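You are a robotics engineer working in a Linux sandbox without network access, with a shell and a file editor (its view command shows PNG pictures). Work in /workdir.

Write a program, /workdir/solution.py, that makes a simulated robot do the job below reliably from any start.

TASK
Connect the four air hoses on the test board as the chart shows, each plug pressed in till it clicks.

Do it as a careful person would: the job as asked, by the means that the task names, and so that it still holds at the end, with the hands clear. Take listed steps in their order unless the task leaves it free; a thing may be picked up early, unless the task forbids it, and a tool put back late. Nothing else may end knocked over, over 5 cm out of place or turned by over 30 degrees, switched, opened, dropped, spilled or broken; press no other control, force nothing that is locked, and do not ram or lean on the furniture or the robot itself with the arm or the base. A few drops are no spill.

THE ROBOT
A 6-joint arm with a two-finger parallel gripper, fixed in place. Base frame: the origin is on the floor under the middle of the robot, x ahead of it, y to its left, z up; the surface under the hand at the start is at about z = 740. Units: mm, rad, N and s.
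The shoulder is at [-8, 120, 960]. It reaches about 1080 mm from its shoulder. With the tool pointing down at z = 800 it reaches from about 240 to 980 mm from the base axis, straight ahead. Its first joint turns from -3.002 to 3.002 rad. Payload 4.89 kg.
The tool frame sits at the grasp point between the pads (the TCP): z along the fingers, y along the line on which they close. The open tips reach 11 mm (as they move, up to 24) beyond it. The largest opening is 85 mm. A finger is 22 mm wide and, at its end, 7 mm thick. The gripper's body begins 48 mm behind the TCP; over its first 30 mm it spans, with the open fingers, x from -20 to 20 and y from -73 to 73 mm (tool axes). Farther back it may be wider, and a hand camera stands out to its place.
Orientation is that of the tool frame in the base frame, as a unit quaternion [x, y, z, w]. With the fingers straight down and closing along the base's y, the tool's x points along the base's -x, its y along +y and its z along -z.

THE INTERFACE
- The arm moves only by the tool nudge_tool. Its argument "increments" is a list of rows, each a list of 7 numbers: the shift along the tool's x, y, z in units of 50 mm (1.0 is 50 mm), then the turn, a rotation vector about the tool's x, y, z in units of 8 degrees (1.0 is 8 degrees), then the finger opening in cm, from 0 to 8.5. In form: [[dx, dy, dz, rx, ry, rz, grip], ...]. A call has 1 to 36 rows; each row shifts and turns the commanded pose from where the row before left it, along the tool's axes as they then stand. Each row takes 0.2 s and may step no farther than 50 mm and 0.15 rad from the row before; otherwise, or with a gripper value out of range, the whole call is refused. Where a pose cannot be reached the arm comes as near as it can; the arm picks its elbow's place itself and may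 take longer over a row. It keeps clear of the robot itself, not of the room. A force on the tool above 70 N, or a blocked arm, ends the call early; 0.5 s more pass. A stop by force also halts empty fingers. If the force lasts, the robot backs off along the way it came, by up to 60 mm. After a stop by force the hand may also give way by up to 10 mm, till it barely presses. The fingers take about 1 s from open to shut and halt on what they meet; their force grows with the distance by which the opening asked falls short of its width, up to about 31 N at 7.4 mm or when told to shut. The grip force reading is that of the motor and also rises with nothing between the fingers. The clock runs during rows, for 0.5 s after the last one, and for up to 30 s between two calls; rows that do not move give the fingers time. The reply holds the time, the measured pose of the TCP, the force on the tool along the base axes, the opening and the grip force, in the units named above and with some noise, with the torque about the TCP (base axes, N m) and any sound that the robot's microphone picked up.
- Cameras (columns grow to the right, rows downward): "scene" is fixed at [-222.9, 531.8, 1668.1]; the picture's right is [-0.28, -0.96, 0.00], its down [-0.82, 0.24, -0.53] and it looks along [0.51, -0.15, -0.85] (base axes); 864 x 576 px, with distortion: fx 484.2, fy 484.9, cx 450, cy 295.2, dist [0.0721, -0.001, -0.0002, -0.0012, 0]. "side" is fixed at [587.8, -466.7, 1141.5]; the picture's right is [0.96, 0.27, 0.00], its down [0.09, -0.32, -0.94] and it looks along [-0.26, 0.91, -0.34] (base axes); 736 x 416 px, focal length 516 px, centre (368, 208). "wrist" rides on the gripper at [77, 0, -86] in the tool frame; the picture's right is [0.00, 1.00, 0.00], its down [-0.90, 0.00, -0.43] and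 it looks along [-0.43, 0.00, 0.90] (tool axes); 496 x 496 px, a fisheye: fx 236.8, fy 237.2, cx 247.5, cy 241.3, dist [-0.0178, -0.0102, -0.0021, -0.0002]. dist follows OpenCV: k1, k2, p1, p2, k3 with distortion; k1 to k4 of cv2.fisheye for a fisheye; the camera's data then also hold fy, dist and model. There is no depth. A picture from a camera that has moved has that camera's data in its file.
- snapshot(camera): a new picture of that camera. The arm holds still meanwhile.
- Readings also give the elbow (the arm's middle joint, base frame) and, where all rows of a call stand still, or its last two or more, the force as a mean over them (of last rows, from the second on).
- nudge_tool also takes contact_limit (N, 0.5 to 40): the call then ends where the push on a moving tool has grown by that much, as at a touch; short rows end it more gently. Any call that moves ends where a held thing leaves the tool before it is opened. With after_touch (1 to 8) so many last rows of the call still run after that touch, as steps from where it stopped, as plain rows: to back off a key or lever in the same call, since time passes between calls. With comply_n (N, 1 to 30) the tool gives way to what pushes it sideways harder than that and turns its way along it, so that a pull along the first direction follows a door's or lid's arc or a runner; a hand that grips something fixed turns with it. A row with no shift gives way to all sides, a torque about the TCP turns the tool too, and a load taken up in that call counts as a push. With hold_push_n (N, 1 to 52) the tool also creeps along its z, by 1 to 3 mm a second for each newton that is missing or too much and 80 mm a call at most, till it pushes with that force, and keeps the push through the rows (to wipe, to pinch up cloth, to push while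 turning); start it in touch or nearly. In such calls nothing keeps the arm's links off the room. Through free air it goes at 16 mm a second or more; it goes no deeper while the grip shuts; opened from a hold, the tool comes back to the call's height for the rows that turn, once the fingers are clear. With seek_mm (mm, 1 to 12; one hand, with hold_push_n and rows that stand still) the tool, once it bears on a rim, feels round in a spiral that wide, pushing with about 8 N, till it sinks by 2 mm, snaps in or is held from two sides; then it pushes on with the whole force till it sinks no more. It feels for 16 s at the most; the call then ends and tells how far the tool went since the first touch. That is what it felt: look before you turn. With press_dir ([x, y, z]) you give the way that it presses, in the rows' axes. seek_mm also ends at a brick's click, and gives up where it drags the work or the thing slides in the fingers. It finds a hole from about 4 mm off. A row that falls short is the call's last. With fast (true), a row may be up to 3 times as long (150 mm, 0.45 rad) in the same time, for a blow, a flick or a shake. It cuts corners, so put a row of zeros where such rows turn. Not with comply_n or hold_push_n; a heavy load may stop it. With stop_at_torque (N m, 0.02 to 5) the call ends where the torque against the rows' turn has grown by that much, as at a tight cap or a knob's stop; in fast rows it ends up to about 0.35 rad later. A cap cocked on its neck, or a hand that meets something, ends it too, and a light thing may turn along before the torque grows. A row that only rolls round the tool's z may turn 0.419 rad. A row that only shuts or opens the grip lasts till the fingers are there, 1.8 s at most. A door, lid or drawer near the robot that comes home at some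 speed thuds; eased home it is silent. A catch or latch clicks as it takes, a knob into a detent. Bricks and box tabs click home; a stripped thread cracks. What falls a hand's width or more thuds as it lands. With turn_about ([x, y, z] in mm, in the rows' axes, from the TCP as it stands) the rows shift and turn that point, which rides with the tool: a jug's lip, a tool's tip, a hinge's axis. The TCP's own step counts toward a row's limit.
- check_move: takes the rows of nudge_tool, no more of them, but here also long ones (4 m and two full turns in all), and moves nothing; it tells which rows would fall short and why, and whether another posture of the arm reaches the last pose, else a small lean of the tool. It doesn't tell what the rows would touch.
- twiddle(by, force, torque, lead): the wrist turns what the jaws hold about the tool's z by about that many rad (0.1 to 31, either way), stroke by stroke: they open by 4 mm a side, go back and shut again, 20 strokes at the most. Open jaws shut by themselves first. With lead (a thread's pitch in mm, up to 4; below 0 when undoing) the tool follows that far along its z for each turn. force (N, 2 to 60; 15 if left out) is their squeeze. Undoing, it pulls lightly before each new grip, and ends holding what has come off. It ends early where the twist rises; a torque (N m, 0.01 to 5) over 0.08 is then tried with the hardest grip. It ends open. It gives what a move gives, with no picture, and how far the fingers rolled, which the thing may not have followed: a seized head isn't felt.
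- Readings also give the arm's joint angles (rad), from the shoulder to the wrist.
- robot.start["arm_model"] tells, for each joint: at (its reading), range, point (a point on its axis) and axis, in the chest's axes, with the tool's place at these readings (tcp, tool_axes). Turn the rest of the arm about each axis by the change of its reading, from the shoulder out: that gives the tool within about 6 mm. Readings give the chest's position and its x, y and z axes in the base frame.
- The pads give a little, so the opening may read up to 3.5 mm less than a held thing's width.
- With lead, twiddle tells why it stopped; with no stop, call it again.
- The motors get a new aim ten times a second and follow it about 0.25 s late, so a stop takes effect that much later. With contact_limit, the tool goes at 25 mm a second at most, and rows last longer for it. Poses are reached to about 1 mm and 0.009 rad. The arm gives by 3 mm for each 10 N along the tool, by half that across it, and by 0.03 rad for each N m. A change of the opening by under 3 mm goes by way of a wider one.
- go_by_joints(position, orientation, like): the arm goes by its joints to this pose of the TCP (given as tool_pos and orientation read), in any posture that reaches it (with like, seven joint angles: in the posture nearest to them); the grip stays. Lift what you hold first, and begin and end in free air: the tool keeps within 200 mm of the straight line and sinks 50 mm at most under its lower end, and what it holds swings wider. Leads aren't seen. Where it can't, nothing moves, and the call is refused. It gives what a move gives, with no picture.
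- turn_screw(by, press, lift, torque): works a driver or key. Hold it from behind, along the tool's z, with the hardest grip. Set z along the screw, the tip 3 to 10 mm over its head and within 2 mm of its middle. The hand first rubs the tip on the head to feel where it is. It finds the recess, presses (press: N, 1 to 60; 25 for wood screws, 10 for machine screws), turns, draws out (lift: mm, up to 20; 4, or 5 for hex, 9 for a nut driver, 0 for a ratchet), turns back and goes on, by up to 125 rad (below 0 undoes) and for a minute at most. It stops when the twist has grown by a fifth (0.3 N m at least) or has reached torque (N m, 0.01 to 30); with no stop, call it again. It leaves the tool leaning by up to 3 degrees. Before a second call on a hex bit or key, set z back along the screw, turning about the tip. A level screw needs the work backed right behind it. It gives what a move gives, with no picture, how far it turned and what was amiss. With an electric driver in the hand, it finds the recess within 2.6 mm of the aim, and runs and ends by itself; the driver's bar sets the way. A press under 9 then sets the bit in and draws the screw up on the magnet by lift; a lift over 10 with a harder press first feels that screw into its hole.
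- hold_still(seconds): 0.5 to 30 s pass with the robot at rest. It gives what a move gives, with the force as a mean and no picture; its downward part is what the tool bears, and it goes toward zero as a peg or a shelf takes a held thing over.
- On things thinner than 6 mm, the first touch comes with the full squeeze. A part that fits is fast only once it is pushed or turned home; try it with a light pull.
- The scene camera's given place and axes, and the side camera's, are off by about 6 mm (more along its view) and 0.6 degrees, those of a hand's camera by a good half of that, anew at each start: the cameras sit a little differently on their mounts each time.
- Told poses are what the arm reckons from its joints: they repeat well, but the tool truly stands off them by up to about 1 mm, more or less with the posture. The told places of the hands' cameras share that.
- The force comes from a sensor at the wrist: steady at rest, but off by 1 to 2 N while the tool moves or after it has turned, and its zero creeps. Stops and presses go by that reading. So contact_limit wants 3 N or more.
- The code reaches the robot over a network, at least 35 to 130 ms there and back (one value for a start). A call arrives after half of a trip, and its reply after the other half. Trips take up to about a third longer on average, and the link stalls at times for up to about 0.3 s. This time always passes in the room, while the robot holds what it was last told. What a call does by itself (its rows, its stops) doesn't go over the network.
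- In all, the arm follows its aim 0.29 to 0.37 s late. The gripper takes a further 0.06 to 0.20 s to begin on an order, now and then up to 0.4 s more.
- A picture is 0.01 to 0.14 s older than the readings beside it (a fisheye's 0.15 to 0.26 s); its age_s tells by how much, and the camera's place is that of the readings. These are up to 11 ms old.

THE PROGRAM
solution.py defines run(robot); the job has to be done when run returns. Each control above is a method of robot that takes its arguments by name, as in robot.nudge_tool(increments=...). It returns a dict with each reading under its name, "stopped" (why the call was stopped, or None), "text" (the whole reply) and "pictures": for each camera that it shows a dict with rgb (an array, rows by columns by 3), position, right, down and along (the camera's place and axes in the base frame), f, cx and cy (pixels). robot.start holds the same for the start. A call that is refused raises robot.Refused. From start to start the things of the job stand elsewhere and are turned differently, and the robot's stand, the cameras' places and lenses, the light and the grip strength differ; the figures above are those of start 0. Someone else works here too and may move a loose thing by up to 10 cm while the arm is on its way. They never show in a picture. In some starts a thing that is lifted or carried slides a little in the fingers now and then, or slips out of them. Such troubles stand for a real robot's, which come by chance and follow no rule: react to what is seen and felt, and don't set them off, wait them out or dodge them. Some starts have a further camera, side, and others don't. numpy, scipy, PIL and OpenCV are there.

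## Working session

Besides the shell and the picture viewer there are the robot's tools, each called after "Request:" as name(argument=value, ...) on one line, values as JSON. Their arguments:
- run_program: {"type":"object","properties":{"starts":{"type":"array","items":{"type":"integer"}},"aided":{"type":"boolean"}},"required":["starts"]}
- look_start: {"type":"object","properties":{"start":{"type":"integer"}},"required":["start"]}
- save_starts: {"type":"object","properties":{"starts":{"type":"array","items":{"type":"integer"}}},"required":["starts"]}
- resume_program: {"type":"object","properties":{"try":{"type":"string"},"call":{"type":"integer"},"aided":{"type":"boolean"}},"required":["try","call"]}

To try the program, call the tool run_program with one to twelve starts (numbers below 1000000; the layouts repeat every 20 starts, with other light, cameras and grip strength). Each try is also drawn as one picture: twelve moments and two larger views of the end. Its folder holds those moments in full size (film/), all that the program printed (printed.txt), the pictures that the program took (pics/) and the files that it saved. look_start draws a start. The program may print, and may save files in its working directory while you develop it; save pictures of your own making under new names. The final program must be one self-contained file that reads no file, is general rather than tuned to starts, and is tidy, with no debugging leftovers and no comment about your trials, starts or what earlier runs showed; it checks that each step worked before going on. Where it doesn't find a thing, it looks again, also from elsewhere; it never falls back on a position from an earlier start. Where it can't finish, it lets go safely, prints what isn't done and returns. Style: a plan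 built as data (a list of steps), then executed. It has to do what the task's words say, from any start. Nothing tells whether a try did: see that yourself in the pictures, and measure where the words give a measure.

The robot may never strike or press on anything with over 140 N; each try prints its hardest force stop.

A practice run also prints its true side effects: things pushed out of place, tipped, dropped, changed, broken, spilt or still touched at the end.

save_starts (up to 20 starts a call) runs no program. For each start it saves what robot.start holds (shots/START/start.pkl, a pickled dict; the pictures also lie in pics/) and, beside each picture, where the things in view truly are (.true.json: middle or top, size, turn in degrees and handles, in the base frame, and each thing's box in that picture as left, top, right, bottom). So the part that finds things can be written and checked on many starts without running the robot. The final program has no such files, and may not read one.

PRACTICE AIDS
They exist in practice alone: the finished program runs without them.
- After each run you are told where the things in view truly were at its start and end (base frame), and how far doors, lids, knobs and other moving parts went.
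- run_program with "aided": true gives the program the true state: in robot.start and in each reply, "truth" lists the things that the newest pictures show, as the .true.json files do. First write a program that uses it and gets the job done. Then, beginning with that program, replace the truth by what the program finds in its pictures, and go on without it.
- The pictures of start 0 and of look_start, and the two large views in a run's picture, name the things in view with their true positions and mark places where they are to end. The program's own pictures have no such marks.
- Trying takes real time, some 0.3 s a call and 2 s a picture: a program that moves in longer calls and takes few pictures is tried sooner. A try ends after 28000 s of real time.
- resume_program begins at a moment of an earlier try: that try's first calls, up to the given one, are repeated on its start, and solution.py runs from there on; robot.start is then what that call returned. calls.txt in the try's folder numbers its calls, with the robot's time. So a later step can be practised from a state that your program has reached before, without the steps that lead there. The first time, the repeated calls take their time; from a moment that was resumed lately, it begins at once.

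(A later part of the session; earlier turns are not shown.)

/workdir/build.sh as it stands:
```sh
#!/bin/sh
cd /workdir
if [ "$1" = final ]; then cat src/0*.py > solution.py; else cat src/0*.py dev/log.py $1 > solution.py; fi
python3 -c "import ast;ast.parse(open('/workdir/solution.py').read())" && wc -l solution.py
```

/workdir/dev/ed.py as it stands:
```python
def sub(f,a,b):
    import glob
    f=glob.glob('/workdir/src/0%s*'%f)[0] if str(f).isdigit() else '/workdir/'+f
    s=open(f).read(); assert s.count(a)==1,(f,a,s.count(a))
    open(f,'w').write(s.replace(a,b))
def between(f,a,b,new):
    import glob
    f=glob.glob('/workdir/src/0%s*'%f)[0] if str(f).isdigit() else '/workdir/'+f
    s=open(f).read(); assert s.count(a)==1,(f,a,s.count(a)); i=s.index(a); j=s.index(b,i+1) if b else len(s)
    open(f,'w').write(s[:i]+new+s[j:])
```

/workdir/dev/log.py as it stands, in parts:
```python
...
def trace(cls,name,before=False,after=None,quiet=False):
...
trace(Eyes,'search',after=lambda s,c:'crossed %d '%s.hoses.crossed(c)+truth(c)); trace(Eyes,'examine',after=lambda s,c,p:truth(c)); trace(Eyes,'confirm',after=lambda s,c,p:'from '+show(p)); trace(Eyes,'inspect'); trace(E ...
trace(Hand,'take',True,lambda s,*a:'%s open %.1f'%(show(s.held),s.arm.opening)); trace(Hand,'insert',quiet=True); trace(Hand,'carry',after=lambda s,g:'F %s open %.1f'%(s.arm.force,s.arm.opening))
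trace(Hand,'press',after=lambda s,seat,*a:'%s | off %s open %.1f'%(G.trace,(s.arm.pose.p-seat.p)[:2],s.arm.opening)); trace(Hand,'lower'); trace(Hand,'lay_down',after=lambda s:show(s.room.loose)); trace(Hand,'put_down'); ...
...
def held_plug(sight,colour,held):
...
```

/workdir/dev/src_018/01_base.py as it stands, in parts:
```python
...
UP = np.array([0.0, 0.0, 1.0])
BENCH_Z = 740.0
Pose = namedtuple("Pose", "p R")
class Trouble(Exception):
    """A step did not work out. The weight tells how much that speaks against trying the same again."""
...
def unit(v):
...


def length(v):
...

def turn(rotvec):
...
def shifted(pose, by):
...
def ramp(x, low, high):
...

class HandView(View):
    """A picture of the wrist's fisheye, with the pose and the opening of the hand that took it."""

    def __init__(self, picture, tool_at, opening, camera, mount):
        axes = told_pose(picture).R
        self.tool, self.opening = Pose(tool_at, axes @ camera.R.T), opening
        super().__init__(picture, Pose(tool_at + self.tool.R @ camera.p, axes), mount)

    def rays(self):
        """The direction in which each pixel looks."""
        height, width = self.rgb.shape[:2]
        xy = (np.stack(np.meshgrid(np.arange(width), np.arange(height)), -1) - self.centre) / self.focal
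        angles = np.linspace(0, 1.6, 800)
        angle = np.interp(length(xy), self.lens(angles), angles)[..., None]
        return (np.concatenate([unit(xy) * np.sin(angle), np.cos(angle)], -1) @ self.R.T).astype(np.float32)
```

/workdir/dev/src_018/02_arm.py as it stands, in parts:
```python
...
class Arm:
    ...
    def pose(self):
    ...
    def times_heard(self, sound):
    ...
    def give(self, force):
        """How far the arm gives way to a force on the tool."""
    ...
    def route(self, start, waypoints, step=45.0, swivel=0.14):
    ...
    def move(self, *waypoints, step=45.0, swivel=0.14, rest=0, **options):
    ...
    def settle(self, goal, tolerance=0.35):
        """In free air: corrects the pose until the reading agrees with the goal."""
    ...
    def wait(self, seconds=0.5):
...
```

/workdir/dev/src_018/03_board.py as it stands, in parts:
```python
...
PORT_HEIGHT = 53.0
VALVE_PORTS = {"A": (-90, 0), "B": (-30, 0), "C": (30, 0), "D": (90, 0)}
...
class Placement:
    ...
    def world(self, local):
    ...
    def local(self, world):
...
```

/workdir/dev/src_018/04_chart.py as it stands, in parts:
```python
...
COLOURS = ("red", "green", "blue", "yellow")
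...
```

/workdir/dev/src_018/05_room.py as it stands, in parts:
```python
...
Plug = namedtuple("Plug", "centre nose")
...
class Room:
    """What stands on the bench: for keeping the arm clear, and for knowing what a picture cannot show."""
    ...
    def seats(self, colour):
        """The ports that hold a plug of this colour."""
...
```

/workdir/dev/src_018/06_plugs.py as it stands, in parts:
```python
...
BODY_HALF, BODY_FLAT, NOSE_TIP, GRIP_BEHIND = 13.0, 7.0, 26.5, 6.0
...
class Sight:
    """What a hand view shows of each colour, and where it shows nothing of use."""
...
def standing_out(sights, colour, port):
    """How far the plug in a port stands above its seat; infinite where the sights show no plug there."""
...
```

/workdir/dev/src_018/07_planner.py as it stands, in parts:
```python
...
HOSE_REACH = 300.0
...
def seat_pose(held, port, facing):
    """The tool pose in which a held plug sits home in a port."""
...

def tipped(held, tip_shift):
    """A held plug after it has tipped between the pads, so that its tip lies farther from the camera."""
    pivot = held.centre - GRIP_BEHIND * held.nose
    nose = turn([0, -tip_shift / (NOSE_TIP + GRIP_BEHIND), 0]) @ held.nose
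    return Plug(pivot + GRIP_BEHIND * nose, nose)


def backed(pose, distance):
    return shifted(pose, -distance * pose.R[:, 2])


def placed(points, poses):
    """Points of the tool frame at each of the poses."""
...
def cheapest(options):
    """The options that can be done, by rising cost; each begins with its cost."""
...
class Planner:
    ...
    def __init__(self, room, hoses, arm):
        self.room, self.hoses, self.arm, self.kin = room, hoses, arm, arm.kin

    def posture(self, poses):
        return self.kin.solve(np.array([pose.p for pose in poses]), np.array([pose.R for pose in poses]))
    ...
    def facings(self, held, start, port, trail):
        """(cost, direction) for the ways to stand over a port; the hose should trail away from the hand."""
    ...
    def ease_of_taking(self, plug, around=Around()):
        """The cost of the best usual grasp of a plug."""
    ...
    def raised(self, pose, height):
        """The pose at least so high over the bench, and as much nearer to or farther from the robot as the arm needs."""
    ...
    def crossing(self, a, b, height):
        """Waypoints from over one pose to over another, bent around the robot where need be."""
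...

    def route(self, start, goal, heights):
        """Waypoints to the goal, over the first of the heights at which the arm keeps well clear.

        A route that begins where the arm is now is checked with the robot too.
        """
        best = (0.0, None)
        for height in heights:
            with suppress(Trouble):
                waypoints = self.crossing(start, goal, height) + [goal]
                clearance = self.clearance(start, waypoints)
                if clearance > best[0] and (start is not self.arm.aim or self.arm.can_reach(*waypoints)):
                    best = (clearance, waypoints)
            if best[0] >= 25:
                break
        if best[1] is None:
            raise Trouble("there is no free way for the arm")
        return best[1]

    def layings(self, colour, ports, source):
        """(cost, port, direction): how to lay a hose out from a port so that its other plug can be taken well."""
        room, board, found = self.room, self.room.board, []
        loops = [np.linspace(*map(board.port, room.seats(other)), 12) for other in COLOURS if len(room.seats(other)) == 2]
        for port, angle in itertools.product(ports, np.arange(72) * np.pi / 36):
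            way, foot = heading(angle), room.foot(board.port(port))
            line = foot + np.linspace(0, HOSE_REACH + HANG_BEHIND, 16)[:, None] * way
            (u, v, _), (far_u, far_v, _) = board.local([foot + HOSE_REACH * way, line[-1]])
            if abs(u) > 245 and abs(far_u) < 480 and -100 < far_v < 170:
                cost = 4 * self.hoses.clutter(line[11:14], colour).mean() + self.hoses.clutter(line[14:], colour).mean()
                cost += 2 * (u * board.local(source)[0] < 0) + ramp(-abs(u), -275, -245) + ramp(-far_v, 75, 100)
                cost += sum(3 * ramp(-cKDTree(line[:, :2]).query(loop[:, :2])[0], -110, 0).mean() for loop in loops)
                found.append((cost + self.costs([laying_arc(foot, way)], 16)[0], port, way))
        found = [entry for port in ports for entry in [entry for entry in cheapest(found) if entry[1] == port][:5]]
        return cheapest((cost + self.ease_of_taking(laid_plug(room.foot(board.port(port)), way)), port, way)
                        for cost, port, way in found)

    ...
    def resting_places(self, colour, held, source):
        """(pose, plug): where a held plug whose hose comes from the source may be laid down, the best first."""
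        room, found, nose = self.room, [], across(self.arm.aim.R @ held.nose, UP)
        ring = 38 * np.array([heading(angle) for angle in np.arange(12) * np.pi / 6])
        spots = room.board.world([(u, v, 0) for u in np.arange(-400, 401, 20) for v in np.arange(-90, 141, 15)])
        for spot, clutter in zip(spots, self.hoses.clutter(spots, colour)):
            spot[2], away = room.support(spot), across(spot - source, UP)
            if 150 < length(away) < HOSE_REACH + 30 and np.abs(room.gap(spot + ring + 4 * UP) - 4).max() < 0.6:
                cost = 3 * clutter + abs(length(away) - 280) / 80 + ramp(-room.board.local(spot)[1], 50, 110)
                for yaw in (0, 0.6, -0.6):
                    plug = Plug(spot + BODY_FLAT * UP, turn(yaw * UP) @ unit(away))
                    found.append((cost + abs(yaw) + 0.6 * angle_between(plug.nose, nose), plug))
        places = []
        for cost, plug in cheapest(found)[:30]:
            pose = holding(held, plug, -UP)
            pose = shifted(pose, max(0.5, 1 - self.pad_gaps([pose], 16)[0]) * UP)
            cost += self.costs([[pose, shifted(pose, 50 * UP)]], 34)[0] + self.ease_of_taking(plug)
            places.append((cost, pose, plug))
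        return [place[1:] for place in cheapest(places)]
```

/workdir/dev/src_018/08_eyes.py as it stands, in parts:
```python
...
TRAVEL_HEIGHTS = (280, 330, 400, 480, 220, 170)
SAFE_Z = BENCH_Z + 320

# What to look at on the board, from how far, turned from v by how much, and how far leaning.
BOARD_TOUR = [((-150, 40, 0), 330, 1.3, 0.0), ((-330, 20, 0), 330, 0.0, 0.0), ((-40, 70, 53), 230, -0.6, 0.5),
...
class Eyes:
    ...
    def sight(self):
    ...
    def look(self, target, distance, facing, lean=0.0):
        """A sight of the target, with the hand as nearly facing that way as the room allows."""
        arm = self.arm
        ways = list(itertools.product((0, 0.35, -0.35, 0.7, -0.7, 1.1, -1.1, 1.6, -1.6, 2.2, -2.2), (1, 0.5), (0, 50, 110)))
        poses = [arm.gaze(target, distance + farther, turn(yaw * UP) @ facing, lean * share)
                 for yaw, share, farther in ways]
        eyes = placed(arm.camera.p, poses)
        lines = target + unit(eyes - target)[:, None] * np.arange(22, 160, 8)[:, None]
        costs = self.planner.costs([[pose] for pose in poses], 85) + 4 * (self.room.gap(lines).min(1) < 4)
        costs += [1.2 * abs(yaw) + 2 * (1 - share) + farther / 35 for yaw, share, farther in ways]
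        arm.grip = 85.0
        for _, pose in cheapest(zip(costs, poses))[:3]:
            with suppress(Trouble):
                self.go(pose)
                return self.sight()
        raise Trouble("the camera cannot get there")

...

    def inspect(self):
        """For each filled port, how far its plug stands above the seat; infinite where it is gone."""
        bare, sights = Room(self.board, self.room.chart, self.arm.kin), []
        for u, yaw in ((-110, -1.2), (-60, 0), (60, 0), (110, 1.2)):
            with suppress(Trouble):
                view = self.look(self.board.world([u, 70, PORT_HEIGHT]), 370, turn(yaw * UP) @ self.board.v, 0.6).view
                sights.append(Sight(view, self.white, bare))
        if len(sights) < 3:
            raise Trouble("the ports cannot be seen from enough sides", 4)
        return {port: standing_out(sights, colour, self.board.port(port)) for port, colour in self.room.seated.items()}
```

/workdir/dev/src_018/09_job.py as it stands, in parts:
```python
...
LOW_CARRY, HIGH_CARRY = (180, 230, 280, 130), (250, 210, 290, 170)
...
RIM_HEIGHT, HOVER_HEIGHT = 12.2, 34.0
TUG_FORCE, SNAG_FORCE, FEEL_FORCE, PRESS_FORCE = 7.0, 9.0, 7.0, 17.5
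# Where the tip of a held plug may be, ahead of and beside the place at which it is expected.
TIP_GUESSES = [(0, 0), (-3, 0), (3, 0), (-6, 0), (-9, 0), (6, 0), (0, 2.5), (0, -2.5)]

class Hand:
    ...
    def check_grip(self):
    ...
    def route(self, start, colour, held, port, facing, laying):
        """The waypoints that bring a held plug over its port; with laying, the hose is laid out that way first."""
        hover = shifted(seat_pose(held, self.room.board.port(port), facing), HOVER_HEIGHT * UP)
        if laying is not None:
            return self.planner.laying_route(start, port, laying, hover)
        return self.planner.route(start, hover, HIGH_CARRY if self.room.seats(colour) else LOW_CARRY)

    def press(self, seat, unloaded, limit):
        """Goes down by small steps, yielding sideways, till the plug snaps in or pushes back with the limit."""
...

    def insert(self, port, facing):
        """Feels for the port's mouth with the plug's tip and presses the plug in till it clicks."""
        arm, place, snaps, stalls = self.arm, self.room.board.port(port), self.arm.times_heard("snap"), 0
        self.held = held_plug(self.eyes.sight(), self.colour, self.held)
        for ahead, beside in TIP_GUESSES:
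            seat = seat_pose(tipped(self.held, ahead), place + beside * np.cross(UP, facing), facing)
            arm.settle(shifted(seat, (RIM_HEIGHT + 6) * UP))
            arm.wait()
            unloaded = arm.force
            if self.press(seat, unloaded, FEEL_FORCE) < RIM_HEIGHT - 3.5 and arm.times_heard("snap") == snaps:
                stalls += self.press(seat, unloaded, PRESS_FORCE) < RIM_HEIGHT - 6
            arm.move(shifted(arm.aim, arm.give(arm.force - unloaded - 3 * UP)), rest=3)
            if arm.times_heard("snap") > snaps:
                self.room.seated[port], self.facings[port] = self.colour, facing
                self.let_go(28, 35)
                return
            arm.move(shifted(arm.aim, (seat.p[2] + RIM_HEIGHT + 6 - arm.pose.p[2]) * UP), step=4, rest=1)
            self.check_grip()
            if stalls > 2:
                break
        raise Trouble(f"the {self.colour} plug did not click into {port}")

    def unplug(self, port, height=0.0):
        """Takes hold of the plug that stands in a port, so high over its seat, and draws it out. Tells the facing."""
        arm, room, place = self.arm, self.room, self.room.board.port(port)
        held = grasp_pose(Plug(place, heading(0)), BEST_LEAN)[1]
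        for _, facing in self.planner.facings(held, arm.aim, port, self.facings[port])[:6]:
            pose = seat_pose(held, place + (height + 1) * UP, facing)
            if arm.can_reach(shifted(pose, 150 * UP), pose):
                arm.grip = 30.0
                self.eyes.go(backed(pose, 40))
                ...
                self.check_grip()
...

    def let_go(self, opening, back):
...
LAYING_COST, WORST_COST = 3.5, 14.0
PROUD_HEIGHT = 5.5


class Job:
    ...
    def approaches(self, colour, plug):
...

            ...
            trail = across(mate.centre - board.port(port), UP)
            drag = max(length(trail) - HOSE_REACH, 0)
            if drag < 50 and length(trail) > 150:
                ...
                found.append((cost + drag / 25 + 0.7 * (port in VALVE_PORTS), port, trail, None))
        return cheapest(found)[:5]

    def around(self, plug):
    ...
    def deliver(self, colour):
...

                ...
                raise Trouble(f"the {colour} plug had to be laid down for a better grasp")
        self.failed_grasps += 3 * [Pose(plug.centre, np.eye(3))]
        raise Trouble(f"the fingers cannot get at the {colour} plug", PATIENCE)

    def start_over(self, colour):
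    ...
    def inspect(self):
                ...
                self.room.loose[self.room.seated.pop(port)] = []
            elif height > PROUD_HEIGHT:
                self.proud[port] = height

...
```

```bash
cd /workdir && python3 - <<'EOF'
exec(open('/workdir/dev/ed.py').read())
between(7,"def tipped(held","def backed(",'''def displaced(held, tip_shift, tilt):
    """A held plug after it has slid and tipped between the pads, so that its tip lies farther from the camera.

    A small shift is put down half to sliding and half to tipping; tilt is added to that.
    """
    tilt += (tip_shift - np.clip(tip_shift / 2, -1.8, 1.8)) / (NOSE_TIP + GRIP_BEHIND)
    nose = turn([0, -tilt, 0]) @ held.nose
    return Plug(held.centre + NOSE_TIP * (held.nose - nose) + tip_shift * np.cross(held.nose, [0, 1, 0]), nose)


''')
sub(9,"TUG_FORCE, SNAG_FORCE, FEEL_FORCE, PRESS_FORCE = 7.0, 9.0, 7.0, 17.5","TUG_FORCE, SNAG_FORCE, FEEL_FORCE, PRESS_FORCE = 7.0, 9.0, 7.0, 26.0")
between(9,"TIP_GUESSES = ","\n\nclass Hand",'''TIP_GUESSES = [(-0.8, 0), (-3.6, 0), (2, 0), (-6.4, 0), (-9.2, 0), (-0.8, 2.5), (-0.8, -2.5), (-0.8, 0), (4.8, 0)]
TILT_GUESSES = [0.0, 0.07, -0.07]
''')
between(9,"    def insert(self","    def unplug(",'''    def probe(self, seat):
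        """Feels for a port's mouth with the plug's tip, and presses the plug in if it finds it. Tells whether it did."""
        arm, snaps = self.arm, self.arm.times_heard("snap")
        arm.settle(shifted(seat, (RIM_HEIGHT + 6) * UP))
        arm.wait()
        unloaded = arm.force
        height = self.press(seat, unloaded, FEEL_FORCE)
        for depth, force in ((3.5, PRESS_FORCE / 2), (5.2, PRESS_FORCE)):
            if height < RIM_HEIGHT - depth and arm.times_heard("snap") == snaps:
                height = self.press(seat, unloaded, force)
        arm.move(shifted(arm.aim, arm.give(arm.force - unloaded - 3 * UP)), rest=3)
        return height < RIM_HEIGHT - 5.2

    def insert(self, port, facing):
        """Presses the held plug into a port till it clicks. One that sticks on its way in is tried at another tilt."""
        arm, place, snaps = self.arm, self.room.board.port(port), self.arm.times_heard("snap")
        self.held = held_plug(self.eyes.sight(), self.colour, self.held)
        for ahead, beside in TIP_GUESSES:
            for tilt in TILT_GUESSES:
                seat = seat_pose(displaced(self.held, ahead, tilt), place + beside * np.cross(UP, facing), facing)
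                entered = self.probe(seat)
                if arm.times_heard("snap") > snaps:
                    self.room.seated[port], self.facings[port] = self.colour, facing
                    return self.let_go(28, 35)
                arm.move(shifted(arm.aim, (seat.p[2] + RIM_HEIGHT + 6 - arm.pose.p[2]) * UP), step=4, rest=1)
                self.check_grip()
                if not entered:
                    break
            else:
                raise Trouble(f"the {self.colour} plug sticks in {port} and does not click")
        raise Trouble(f"the {self.colour} plug does not find the mouth of {port}")

''')
# crowding
sub(7,"        self.room, self.hoses, self.arm, self.kin = room, hoses, arm, arm.kin\n","        self.room, self.hoses, self.arm, self.kin = room, hoses, arm, arm.kin\n        self.bad_spots = []\n")
sub(7,"    def layings(self",'''    def crowding(self, spot, colour):
        """A cost for leaving a plug near those of other hoses, or where the fingers could not get at one before."""
        others = [plug.centre for other in COLOURS if other != colour for plug in self.room.loose[other]]
        return 6 * max([ramp(-length((other - spot)[:2]), -80, -35) for other in others + self.bad_spots] + [0])

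    def layings(self''')
sub(7,"                cost += 2 * (u * board.local(source)[0] < 0) + ramp","                cost += self.crowding(foot + (HOSE_REACH - 10) * way, colour)\n                cost += 2 * (u * board.local(source)[0] < 0) + ramp")
sub(7,"                cost = 3 * clutter + abs(length(away) - 280) / 80 + ramp(-room.board.local(spot)[1], 50, 110)\n","                cost = 3 * clutter + self.crowding(spot, colour)\n                cost += abs(length(away) - 280) / 80 + ramp(-room.board.local(spot)[1], 50, 110)\n")
sub(9,'''        self.failed_grasps += 3 * [Pose(plug.centre, np.eye(3))]
''','''        self.failed_grasps += 3 * [Pose(plug.centre, np.eye(3))]
        self.planner.bad_spots.append(plug.centre)
''')
between(9,"            drag = max(length(trail) - HOSE_REACH, 0)","        return cheapest(found)[:5]",'''            if 150 < length(trail) < HOSE_REACH + 50:
                drags = [max(length(trail) - reach, 0) for reach in DIRECT_REACHES]
                costs = [self.planner.ease_of_taking(Plug(mate.centre - drag * unit(trail), mate.nose), self.around(mate))
                         for drag in drags]
                found.append((np.mean(np.minimum(costs, 8)) + np.mean(drags) / 50 + 0.7 * (port in VALVE_PORTS),
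                              port, trail, None))
''')
sub(9,"PROUD_HEIGHT = 5.5\n","# Carried straight to a port, a hose draws its other plug to somewhere between these distances from it.\nDIRECT_REACHES = (275.0, 230.0)\n")
# look
sub(8,'''        eyes = placed(arm.camera.p, poses)
''','''        poses, ideals = [self.planner.raised(pose, 0) for pose in poses], poses
        eyes = placed(arm.camera.p, poses)
''')
sub(8,'''        arm.grip = 85.0
        for _, pose''','''        costs += [length(pose.p - ideal.p) / 15 for pose, ideal in zip(poses, ideals)]
        arm.grip = 85.0
        for _, pose''')
between(8,"    def inspect(self",None,'''    def inspect(self):
        """For each filled port, how far its plug stands above the seat; infinite where it is gone.

        A plug that does not seem to be seated is looked at again from close by.
        """
        board, bare, sights, heights = self.board, Room(self.board, self.room.chart, self.arm.kin), [], {}

        def add_sight(target, distance, yaw):
            with suppress(Trouble):
                sights.append(Sight(self.look(target, distance, turn(yaw * UP) @ board.v, 0.6).view, self.white, bare))

        for u, yaw in ((-110, -1.2), (-60, 0), (60, 0), (110, 1.2)):
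            add_sight(board.world([u, 70, PORT_HEIGHT]), 370, yaw)
        if len(sights) < 2:
            raise Trouble("the ports cannot be seen from enough sides", 4)
        for port, colour in self.room.seated.items():
            for yaws in ((), (-0.7, 0.7), (-1.6, 0.0, 1.6)):
                for yaw in yaws:
                    add_sight(board.port(port), 290, yaw)
                heights[port] = standing_out(sights, colour, board.port(port))
                if heights[port] < PROUD_HEIGHT:
                    break
        return heights

''')
sub(8,"SAFE_Z = BENCH_Z + 320\n","SAFE_Z = BENCH_Z + 320\nPROUD_HEIGHT = 6.0\n")
sub(9,"elif height > PROUD_HEIGHT","elif height >= PROUD_HEIGHT")
# leave the edge
sub(7,"    def route(self, start, goal, heights):","    def route(self, start, goal, heights, setting_off=0.0):")
sub(7,"self.crossing(start, goal, height) + [goal]","self.crossing(shifted(start, setting_off), goal, height) + [goal]")
sub(9,'''        return self.planner.route(start, hover, HIGH_CARRY if self.room.seats(colour) else LOW_CARRY)
''','''        from_edge = max(-20 - self.room.board.local(start.p)[1], 0) * self.room.board.v
        return self.planner.route(start, hover, HIGH_CARRY if self.room.seats(colour) else LOW_CARRY, from_edge)
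''')
sub('dev/log.py',"trace(Hand,'insert',quiet=True);","trace(Hand,'insert',quiet=True); trace(Hand,'probe',quiet=True);")
EOF
./build.sh && timeout 570 python3 dev/t9.py
```

```text
1809 solution.py
0 y #0 1.3  OUT direct | g #0 1.5 D direct | r #0 8.1 C [-269.   26.] | b #0 6.9 H IN [-375.  142.] 18s
1 y #0 1.6  OUT direct | g #0 1.5 D direct | r #0 16.2 SHUT [416. -30.] | b #0 6.8 H IN [-375.  142.] 14s
2 y #0 2.2 B direct | g #0 1.4 D direct | r #0 7.0 C [-265.  -52.] | b #0 6.9 H IN [-374.  116.] 19s
3 y #0 3.9  OUT direct | g #0 4.9 OPEN [321. -30.] | r #0 8.9 C [-265.  -52.] | b #0 7.1 H IN [-374.  116.] 19s
4 y #0 2.5  OUT direct | g #0 1.3 D direct | r #0 7.8 C [-269.   26.] | b #0 7.1 A [-389.  -26.] 18s
5 yX #0 8.6 B [265. -52.] | gX #0 8.1 OPEN [374. 116.] | r #0 8.4 C [-265.   52.] | b #0 6.9 H IN [-375.  142.] 16s
6 yX #0 4.0 B [-302.  127.] | gX #0 5.6 OPEN [321. -30.] | r #0 7.0 C [-265.  -52.] | b #0 7.1 H IN [-370.   90.] 16s
7 y #0 1.5  OUT direct | g #0 1.4 D direct | red NONE(2,0) | b #0 7.3 H IN [-321.  -30.] 16s
8 y #0 0.8  OUT direct | g #0 1.5 OPEN direct | r #0 8.1 C [-265.  -52.] | b #0 7.0 H IN [-370.   90.] 18s
9 yX #0 4.4  OUT [-416.  -30.] | gX #0 5.6 OPEN [321. -30.] | r #0 7.3 C [-265.  -52.] | b #0 7.2 A [-389.  -26.] 17s
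12 y #0 0.8  OUT direct | g #0 2.1 D direct | r #0 7.0 C [-265.  -52.] | b #0 7.0 H IN [-374.  116.] 18s
14 yX #0 9.0 B [-312.  102.] | g #0 1.3 D direct | r #0 8.6 C [-265.   52.] | b #0 6.9 H IN [-375.  142.] 16s
16 yX #0 13.6  OUT [-416.  -30.] | g #0 5.2 D direct | r #0 14.1 SHUT [400. -51.] | b #0 6.8 H IN [-375.  142.] 13s
19 yX #0 4.3 B [-302.  127.] | g #0 1.4 D direct | r #0 6.8 C [-265.  -52.] | b #0 7.1 H IN [-365.   64.] 15s
```

```bash
cd /workdir && cat build.sh && wc -l src/*.py && cat src/01_base.py src/02_arm.py
```

```text
#!/bin/sh
cd /workdir
if [ "$1" = final ]; then cat src/0*.py > solution.py; else cat src/0*.py dev/log.py $1 > solution.py; fi
python3 -c "import ast;ast.parse(open('/workdir/solution.py').read())" && wc -l solution.py
  160 src/01_base.py
  169 src/02_arm.py
  131 src/03_board.py
   57 src/04_chart.py
  108 src/05_room.py
  245 src/06_plugs.py
  270 src/07_planner.py
  177 src/08_eyes.py
  401 src/09_job.py
 1718 total
"""Connects the four air hoses of the test board as its chart shows.

Units are mm, rad and N; positions are in the robot's base frame unless a name says otherwise.
The board frame has u along the valve row (A to D), v toward the cylinders and z up from the bench.
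"""
import itertools
from collections import namedtuple
from contextlib import suppress

import cv2
import numpy as np
from scipy import ndimage
from scipy.optimize import least_squares
from scipy.spatial import cKDTree
from scipy.spatial.transform import Rotation

UP = np.array([0.0, 0.0, 1.0])
BENCH_Z = 740.0

Pose = namedtuple("Pose", "p R")


class Trouble(Exception):
    """A step did not work out. The weight tells how much that speaks against trying the same again."""

    def __init__(self, message, weight=1.0):
        super().__init__(message)
        self.weight = weight


# ---------------------------------------------------------------- geometry

def unit(v):
    v = np.asarray(v, float)
    return v / (np.linalg.norm(v, axis=-1, keepdims=True) + 1e-12)


def length(v):
    return np.linalg.norm(v, axis=-1)


def turn(rotvec):
    return Rotation.from_rotvec(rotvec).as_matrix()


def heading(angle):
    return np.array([np.cos(angle), np.sin(angle), 0.0])


def bearing(v):
    return float(np.arctan2(v[1], v[0]))


def angle_between(a, b):
    return float(np.arccos(np.clip(unit(a) @ unit(b), -1, 1)))


def across(v, axis):
    """The part of v that is square to the unit vector axis."""
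    return v - axis * (v @ axis)


def frame(z, x):
    """Axes with the given z and with x as near to the given one as can be."""
    z = unit(z)
    x = unit(across(np.asarray(x, float), z))
    return np.column_stack([x, np.cross(z, x), z])


def shifted(pose, by):
    return Pose(pose.p + by, pose.R)


def peak_offset(a, b, c):
    """Where the parabola through three evenly spaced values peaks, from the middle one."""
    bend = a - 2 * b + c
    return 0.5 * (a - c) / bend if bend < 0 else 0.0


def ramp(x, low, high):
    return np.clip((x - low) / (high - low), 0, 1)


def smallest_turn(a, b):
    """The angle between two sets of axes."""
    return float(Rotation.from_matrix(a.T @ b).magnitude())


def apart(a, b):
    """How far two poses are from each other; a turn counts as the way that a point of the wrist goes."""
    return length(a.p - b.p) + 280 * smallest_turn(a.R, b.R)


# ---------------------------------------------------------------- cameras

def told_pose(picture):
    axes = np.column_stack([picture["right"], picture["down"], picture["along"]])
    return Pose(np.array(picture["position"], float), Rotation.from_matrix(axes).as_matrix())


class View:
    """A picture with its camera; mount corrects the camera's told place and axes."""

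    def __init__(self, picture, told=None, mount=np.zeros(6)):
        self.rgb = np.ascontiguousarray(picture["rgb"])
        self.told = told or told_pose(picture)
        self.focal = np.array([picture["f"], picture.get("fy", picture["f"])], float)
        self.centre = np.array([picture["cx"], picture["cy"]], float)
        self.dist = np.array(picture.get("dist", np.zeros(5)), float)
        self.fisheye = picture.get("model") == "fisheye"
        self.remount(mount)

    def remount(self, mount):
        self.p = self.told.p + self.told.R @ mount[:3]
        self.R = self.told.R @ turn(mount[3:])

    def lens(self, angle):
        """How far from the picture's centre, in focal lengths, a fisheye shows this angle."""
        s, k = angle * angle, self.dist
        return angle * (1 + s * (k[0] + s * (k[1] + s * (k[2] + s * k[3]))))

    def project(self, points, field=1.2):
        """Pixel of each point; points outside the lens's field land far off the picture."""
        q = (np.asarray(points, float) - self.p) @ self.R
        x, y, z = q[..., 0], q[..., 1], q[..., 2]
        r, k = np.hypot(x, y) + 1e-9, self.dist
        angle = np.arctan2(r, z)
        if self.fisheye:
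            xy = q[..., :2] * (self.lens(angle) / r)[..., None]
        else:
            x, y = x / np.maximum(z, 1e-6), y / np.maximum(z, 1e-6)
            s = np.minimum(x * x + y * y, 9.0)
            gain = 1 + s * (k[0] + s * (k[1] + s * k[4]))
            xy = np.stack([x * gain + 2 * k[2] * x * y + k[3] * (s + 2 * x * x),
                           y * gain + k[2] * (s + 2 * y * y) + 2 * k[3] * x * y], -1)
        return np.where((angle < field)[..., None], xy * self.focal + self.centre, -1000.0)

    def sample(self, points, image=None, smooth=cv2.INTER_LINEAR):
        """The picture, or a map of the same size, at a grid of points."""
        pixel = self.project(points).astype(np.float32)
        return cv2.remap(self.rgb if image is None else image, pixel[..., 0], pixel[..., 1], smooth)


class HandView(View):
    """A picture of the wrist's fisheye, with the pose and the opening of the hand that took it."""

    def __init__(self, picture, tool_at, opening, camera, mount):
        axes = told_pose(picture).R
        self.tool, self.opening = Pose(tool_at, axes @ camera.R.T), opening
        super().__init__(picture, Pose(tool_at + self.tool.R @ camera.p, axes), mount)

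    def rays(self):
        """The direction in which each pixel looks."""
        height, width = self.rgb.shape[:2]
        xy = (np.stack(np.meshgrid(np.arange(width), np.arange(height)), -1) - self.centre) / self.focal
        angles = np.linspace(0, 1.6, 800)
        angle = np.interp(length(xy), self.lens(angles), angles)[..., None]
        return (np.concatenate([unit(xy) * np.sin(angle), np.cos(angle)], -1) @ self.R.T).astype(np.float32)


# ---------------------------------------------------------------- the arm

class Kinematics:
    """Joint angles and link places for tool poses, in the elbow-up posture of the start."""

    def __init__(self, start):
        model = start["arm_model"]
        point = np.array(model["point"]) + np.array(start["chest position"])
        tcp = np.array(model["tcp"]) + np.array(start["chest position"])
        side, tool_z = unit(model["axis"][1]), np.array(model["tool_axes"][2])
        self.base = point[0]
        self.tool_length = (tcp - point[5]) @ tool_z
        wrist = tcp - self.tool_length * tool_z
        self.upper_arm = length(across(point[3] - point[1], side))
        self.forearm = length(across(point[4] - point[3], side))
        self.wrist_link = length(across(wrist - point[4], side))
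        self.shoulder_side, self.elbow_side, self.wrist_side = (
            (p - self.base) @ side for p in (point[1], point[3], wrist))
        self.limits = np.array(model["range"])[[0, 1, 3, 4, 5, 6]]

    def solve(self, p, R):
        """For N poses: joint angles (N, 6; NaN out of reach) and the places of the joints."""
        x, z = R[:, :, 0], R[:, :, 2]
        wrist = p - self.tool_length * z
        d = wrist - self.base
        with np.errstate(invalid="ignore"):
            swing = np.arctan2(d[:, 1], d[:, 0]) - np.arcsin(self.wrist_side / length(d[:, :2]))
            ahead = np.stack([np.cos(swing), np.sin(swing), 0 * swing], -1)
            side = np.cross(UP, ahead)
            pitch = np.arctan2(-np.sum(z * ahead, -1), -z[:, 2])
            link = np.cos(pitch)[:, None] * ahead - np.sin(pitch)[:, None] * UP
            knuckle = wrist - self.wrist_link * link
            out, up = np.sum((knuckle - self.base) * ahead, -1), knuckle[:, 2] - self.base[2]
            a, b = self.upper_arm, self.forearm
            bend = np.arccos((out ** 2 + up ** 2 - a * a - b * b) / (2 * a * b))
            lean = np.arctan2(out, up) - np.arctan2(b * np.sin(bend), a + b * np.cos(bend))
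            tip = np.arccos(np.sum(z * side, -1))
            roll = np.arctan2(-np.sum(x * np.cross(z, link), -1), -np.sum(x * link, -1))
        elbow = self.base + a * (np.sin(lean)[:, None] * ahead + np.cos(lean)[:, None] * UP)
        joints = np.stack([swing, lean, bend, lean + bend - pitch, tip, roll], -1)
        return joints, dict(wrist=wrist, knuckle=knuckle, elbow=elbow, side=side)

    @staticmethod
    def axes(joints):
        """The tool's axes at these joint angles."""
        swing, lean, bend, nod, tip, roll = joints
        ahead = heading(swing)
        side, pitch = np.cross(UP, ahead), lean + bend - nod
        link = np.cos(pitch) * ahead - np.sin(pitch) * UP
        z = np.cos(tip) * side - np.sin(tip) * (np.sin(pitch) * ahead + np.cos(pitch) * UP)
        return frame(z, -link * np.cos(roll) - np.cross(z, link) * np.sin(roll))

    def between(self, a, b, step=45.0, swivel=0.14):
        """Poses from a to b: the TCP goes straight and the wrist turns the way its joints allow."""
        ends, _ = self.solve(np.array([a.p, b.p]), np.array([a.R, b.R]))
        if np.isnan(ends).any():
            raise Trouble("a pose is out of reach")
        blend = [self.axes(q) for q in np.linspace(ends[0], ends[1], 9)]
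        angle = 8 * max(smallest_turn(r, s) for r, s in zip(blend, blend[1:]))
        count = max(1, int(np.ceil(max(length(b.p - a.p) / step, angle / swivel))))
        return [Pose(a.p + t * (b.p - a.p), self.axes(ends[0] + t * (ends[1] - ends[0])))
                for t in np.arange(1, count + 1) / count]


class Arm:
    """Moves the tool through poses, and keeps track of the pose that it was last told."""

    MAX_ROWS = 36

    def __init__(self, robot):
        self.robot = robot
        self.kin = Kinematics(robot.start)
        self.reply = robot.start
        self.grip = min(self.opening, 85.0)
        self.aim = self.pose
        camera = told_pose(robot.start["pictures"]["wrist"])
        self.camera = Pose((camera.p - self.aim.p) @ self.aim.R, self.aim.R.T @ camera.R)
        self.mount = np.zeros(6)
        self.sounds = []

    @property
    def pose(self):
        return Pose(np.array(self.reply["tool_pos"], float), Rotation.from_quat(self.reply["orientation"]).as_matrix())

    @property
    def force(self):
        return np.array(self.reply.get("mean force", self.reply["contact_force"]), float)

    def times_heard(self, sound):
        return sum(sound in heard for heard in self.sounds)

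    @property
    def opening(self):
        return float(self.reply["opening"])

    def give(self, force):
        """How far the arm gives way to a force on the tool."""
        along = self.aim.R[:, 2]
        return 0.15 * (force + along * (force @ along))

    def take(self, reply):
        self.reply = reply
        self.sounds.append(str(reply.get("heard")))

    def rows(self, start, poses):
        rows = []
        for a, b in zip([start] + poses, poses):
            spin = Rotation.from_matrix(a.R.T @ b.R).as_rotvec()
            rows.append([float(v) for v in (*(a.R.T @ (b.p - a.p) / 50), *(spin / np.radians(8)), self.grip / 10)])
        return rows

    def route(self, start, waypoints, step=45.0, swivel=0.14):
        return [pose for a, b in zip([start] + waypoints, waypoints)
                for pose in self.kin.between(a, b, step, swivel)]

    def can_reach(self, *waypoints):
        """Whether the robot expects to pass through these poses without falling short."""
        try:
            routes = (self.route(self.aim, list(waypoints), step, step / 400) for step in (60, 120, 200, 400))
            poses = next((poses for poses in routes if len(poses) <= self.MAX_ROWS), [])
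            return not self.robot.check_move(increments=self.rows(self.aim, poses)).get("would fall short")
        except (Trouble, self.robot.Refused):
            return False

    def follow(self, poses, **options):
        """Goes through the poses, one row each. Tells whether the last one was reached."""
        for i in range(0, len(poses), self.MAX_ROWS):
            part = poses[i:i + self.MAX_ROWS]
            try:
                self.take(self.robot.nudge_tool(increments=self.rows(self.aim, part), **options))
            except self.robot.Refused as refusal:
                raise Trouble(f"a move was refused: {refusal}") from refusal
            self.aim = part[-1]
            if self.reply["stopped"] or length(self.pose.p - self.aim.p) > 14:
                self.aim = self.pose
                return False
        return True

    def move(self, *waypoints, step=45.0, swivel=0.14, rest=0, **options):
        poses = self.route(self.aim, list(waypoints), step, swivel)
        return self.follow(poses + poses[-1:] * rest, **options)

    def settle(self, goal, tolerance=0.35):
        """In free air: corrects the pose until the reading agrees with the goal."""
        for _ in range(4):
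            self.aim = self.pose
            if length(goal.p - self.aim.p) < tolerance and smallest_turn(goal.R, self.aim.R) < 0.012:
                break
            self.move(goal, rest=1)

        self.grip = opening
        self.follow([self.aim])

    def wait(self, seconds=0.5):
        self.take(self.robot.hold_still(seconds=seconds))

    def picture(self):
        """A wrist picture; the arm has to be at rest."""
        reply = self.robot.snapshot(camera="wrist")
        self.sounds.append(str(reply.get("heard")))
        return HandView(reply["pictures"]["wrist"], self.pose.p, self.opening, self.camera, self.mount)

    def gaze(self, target, distance, facing, lean=0.0):
        """A tool pose that shows the target clear of the fingers; the tool leans toward facing."""
        R = frame(np.sin(lean) * facing - np.cos(lean) * UP, -facing)
        return Pose(target - distance * unit(R[:, 2] - 0.1 * R[:, 0]) - R @ self.camera.p, R)
```

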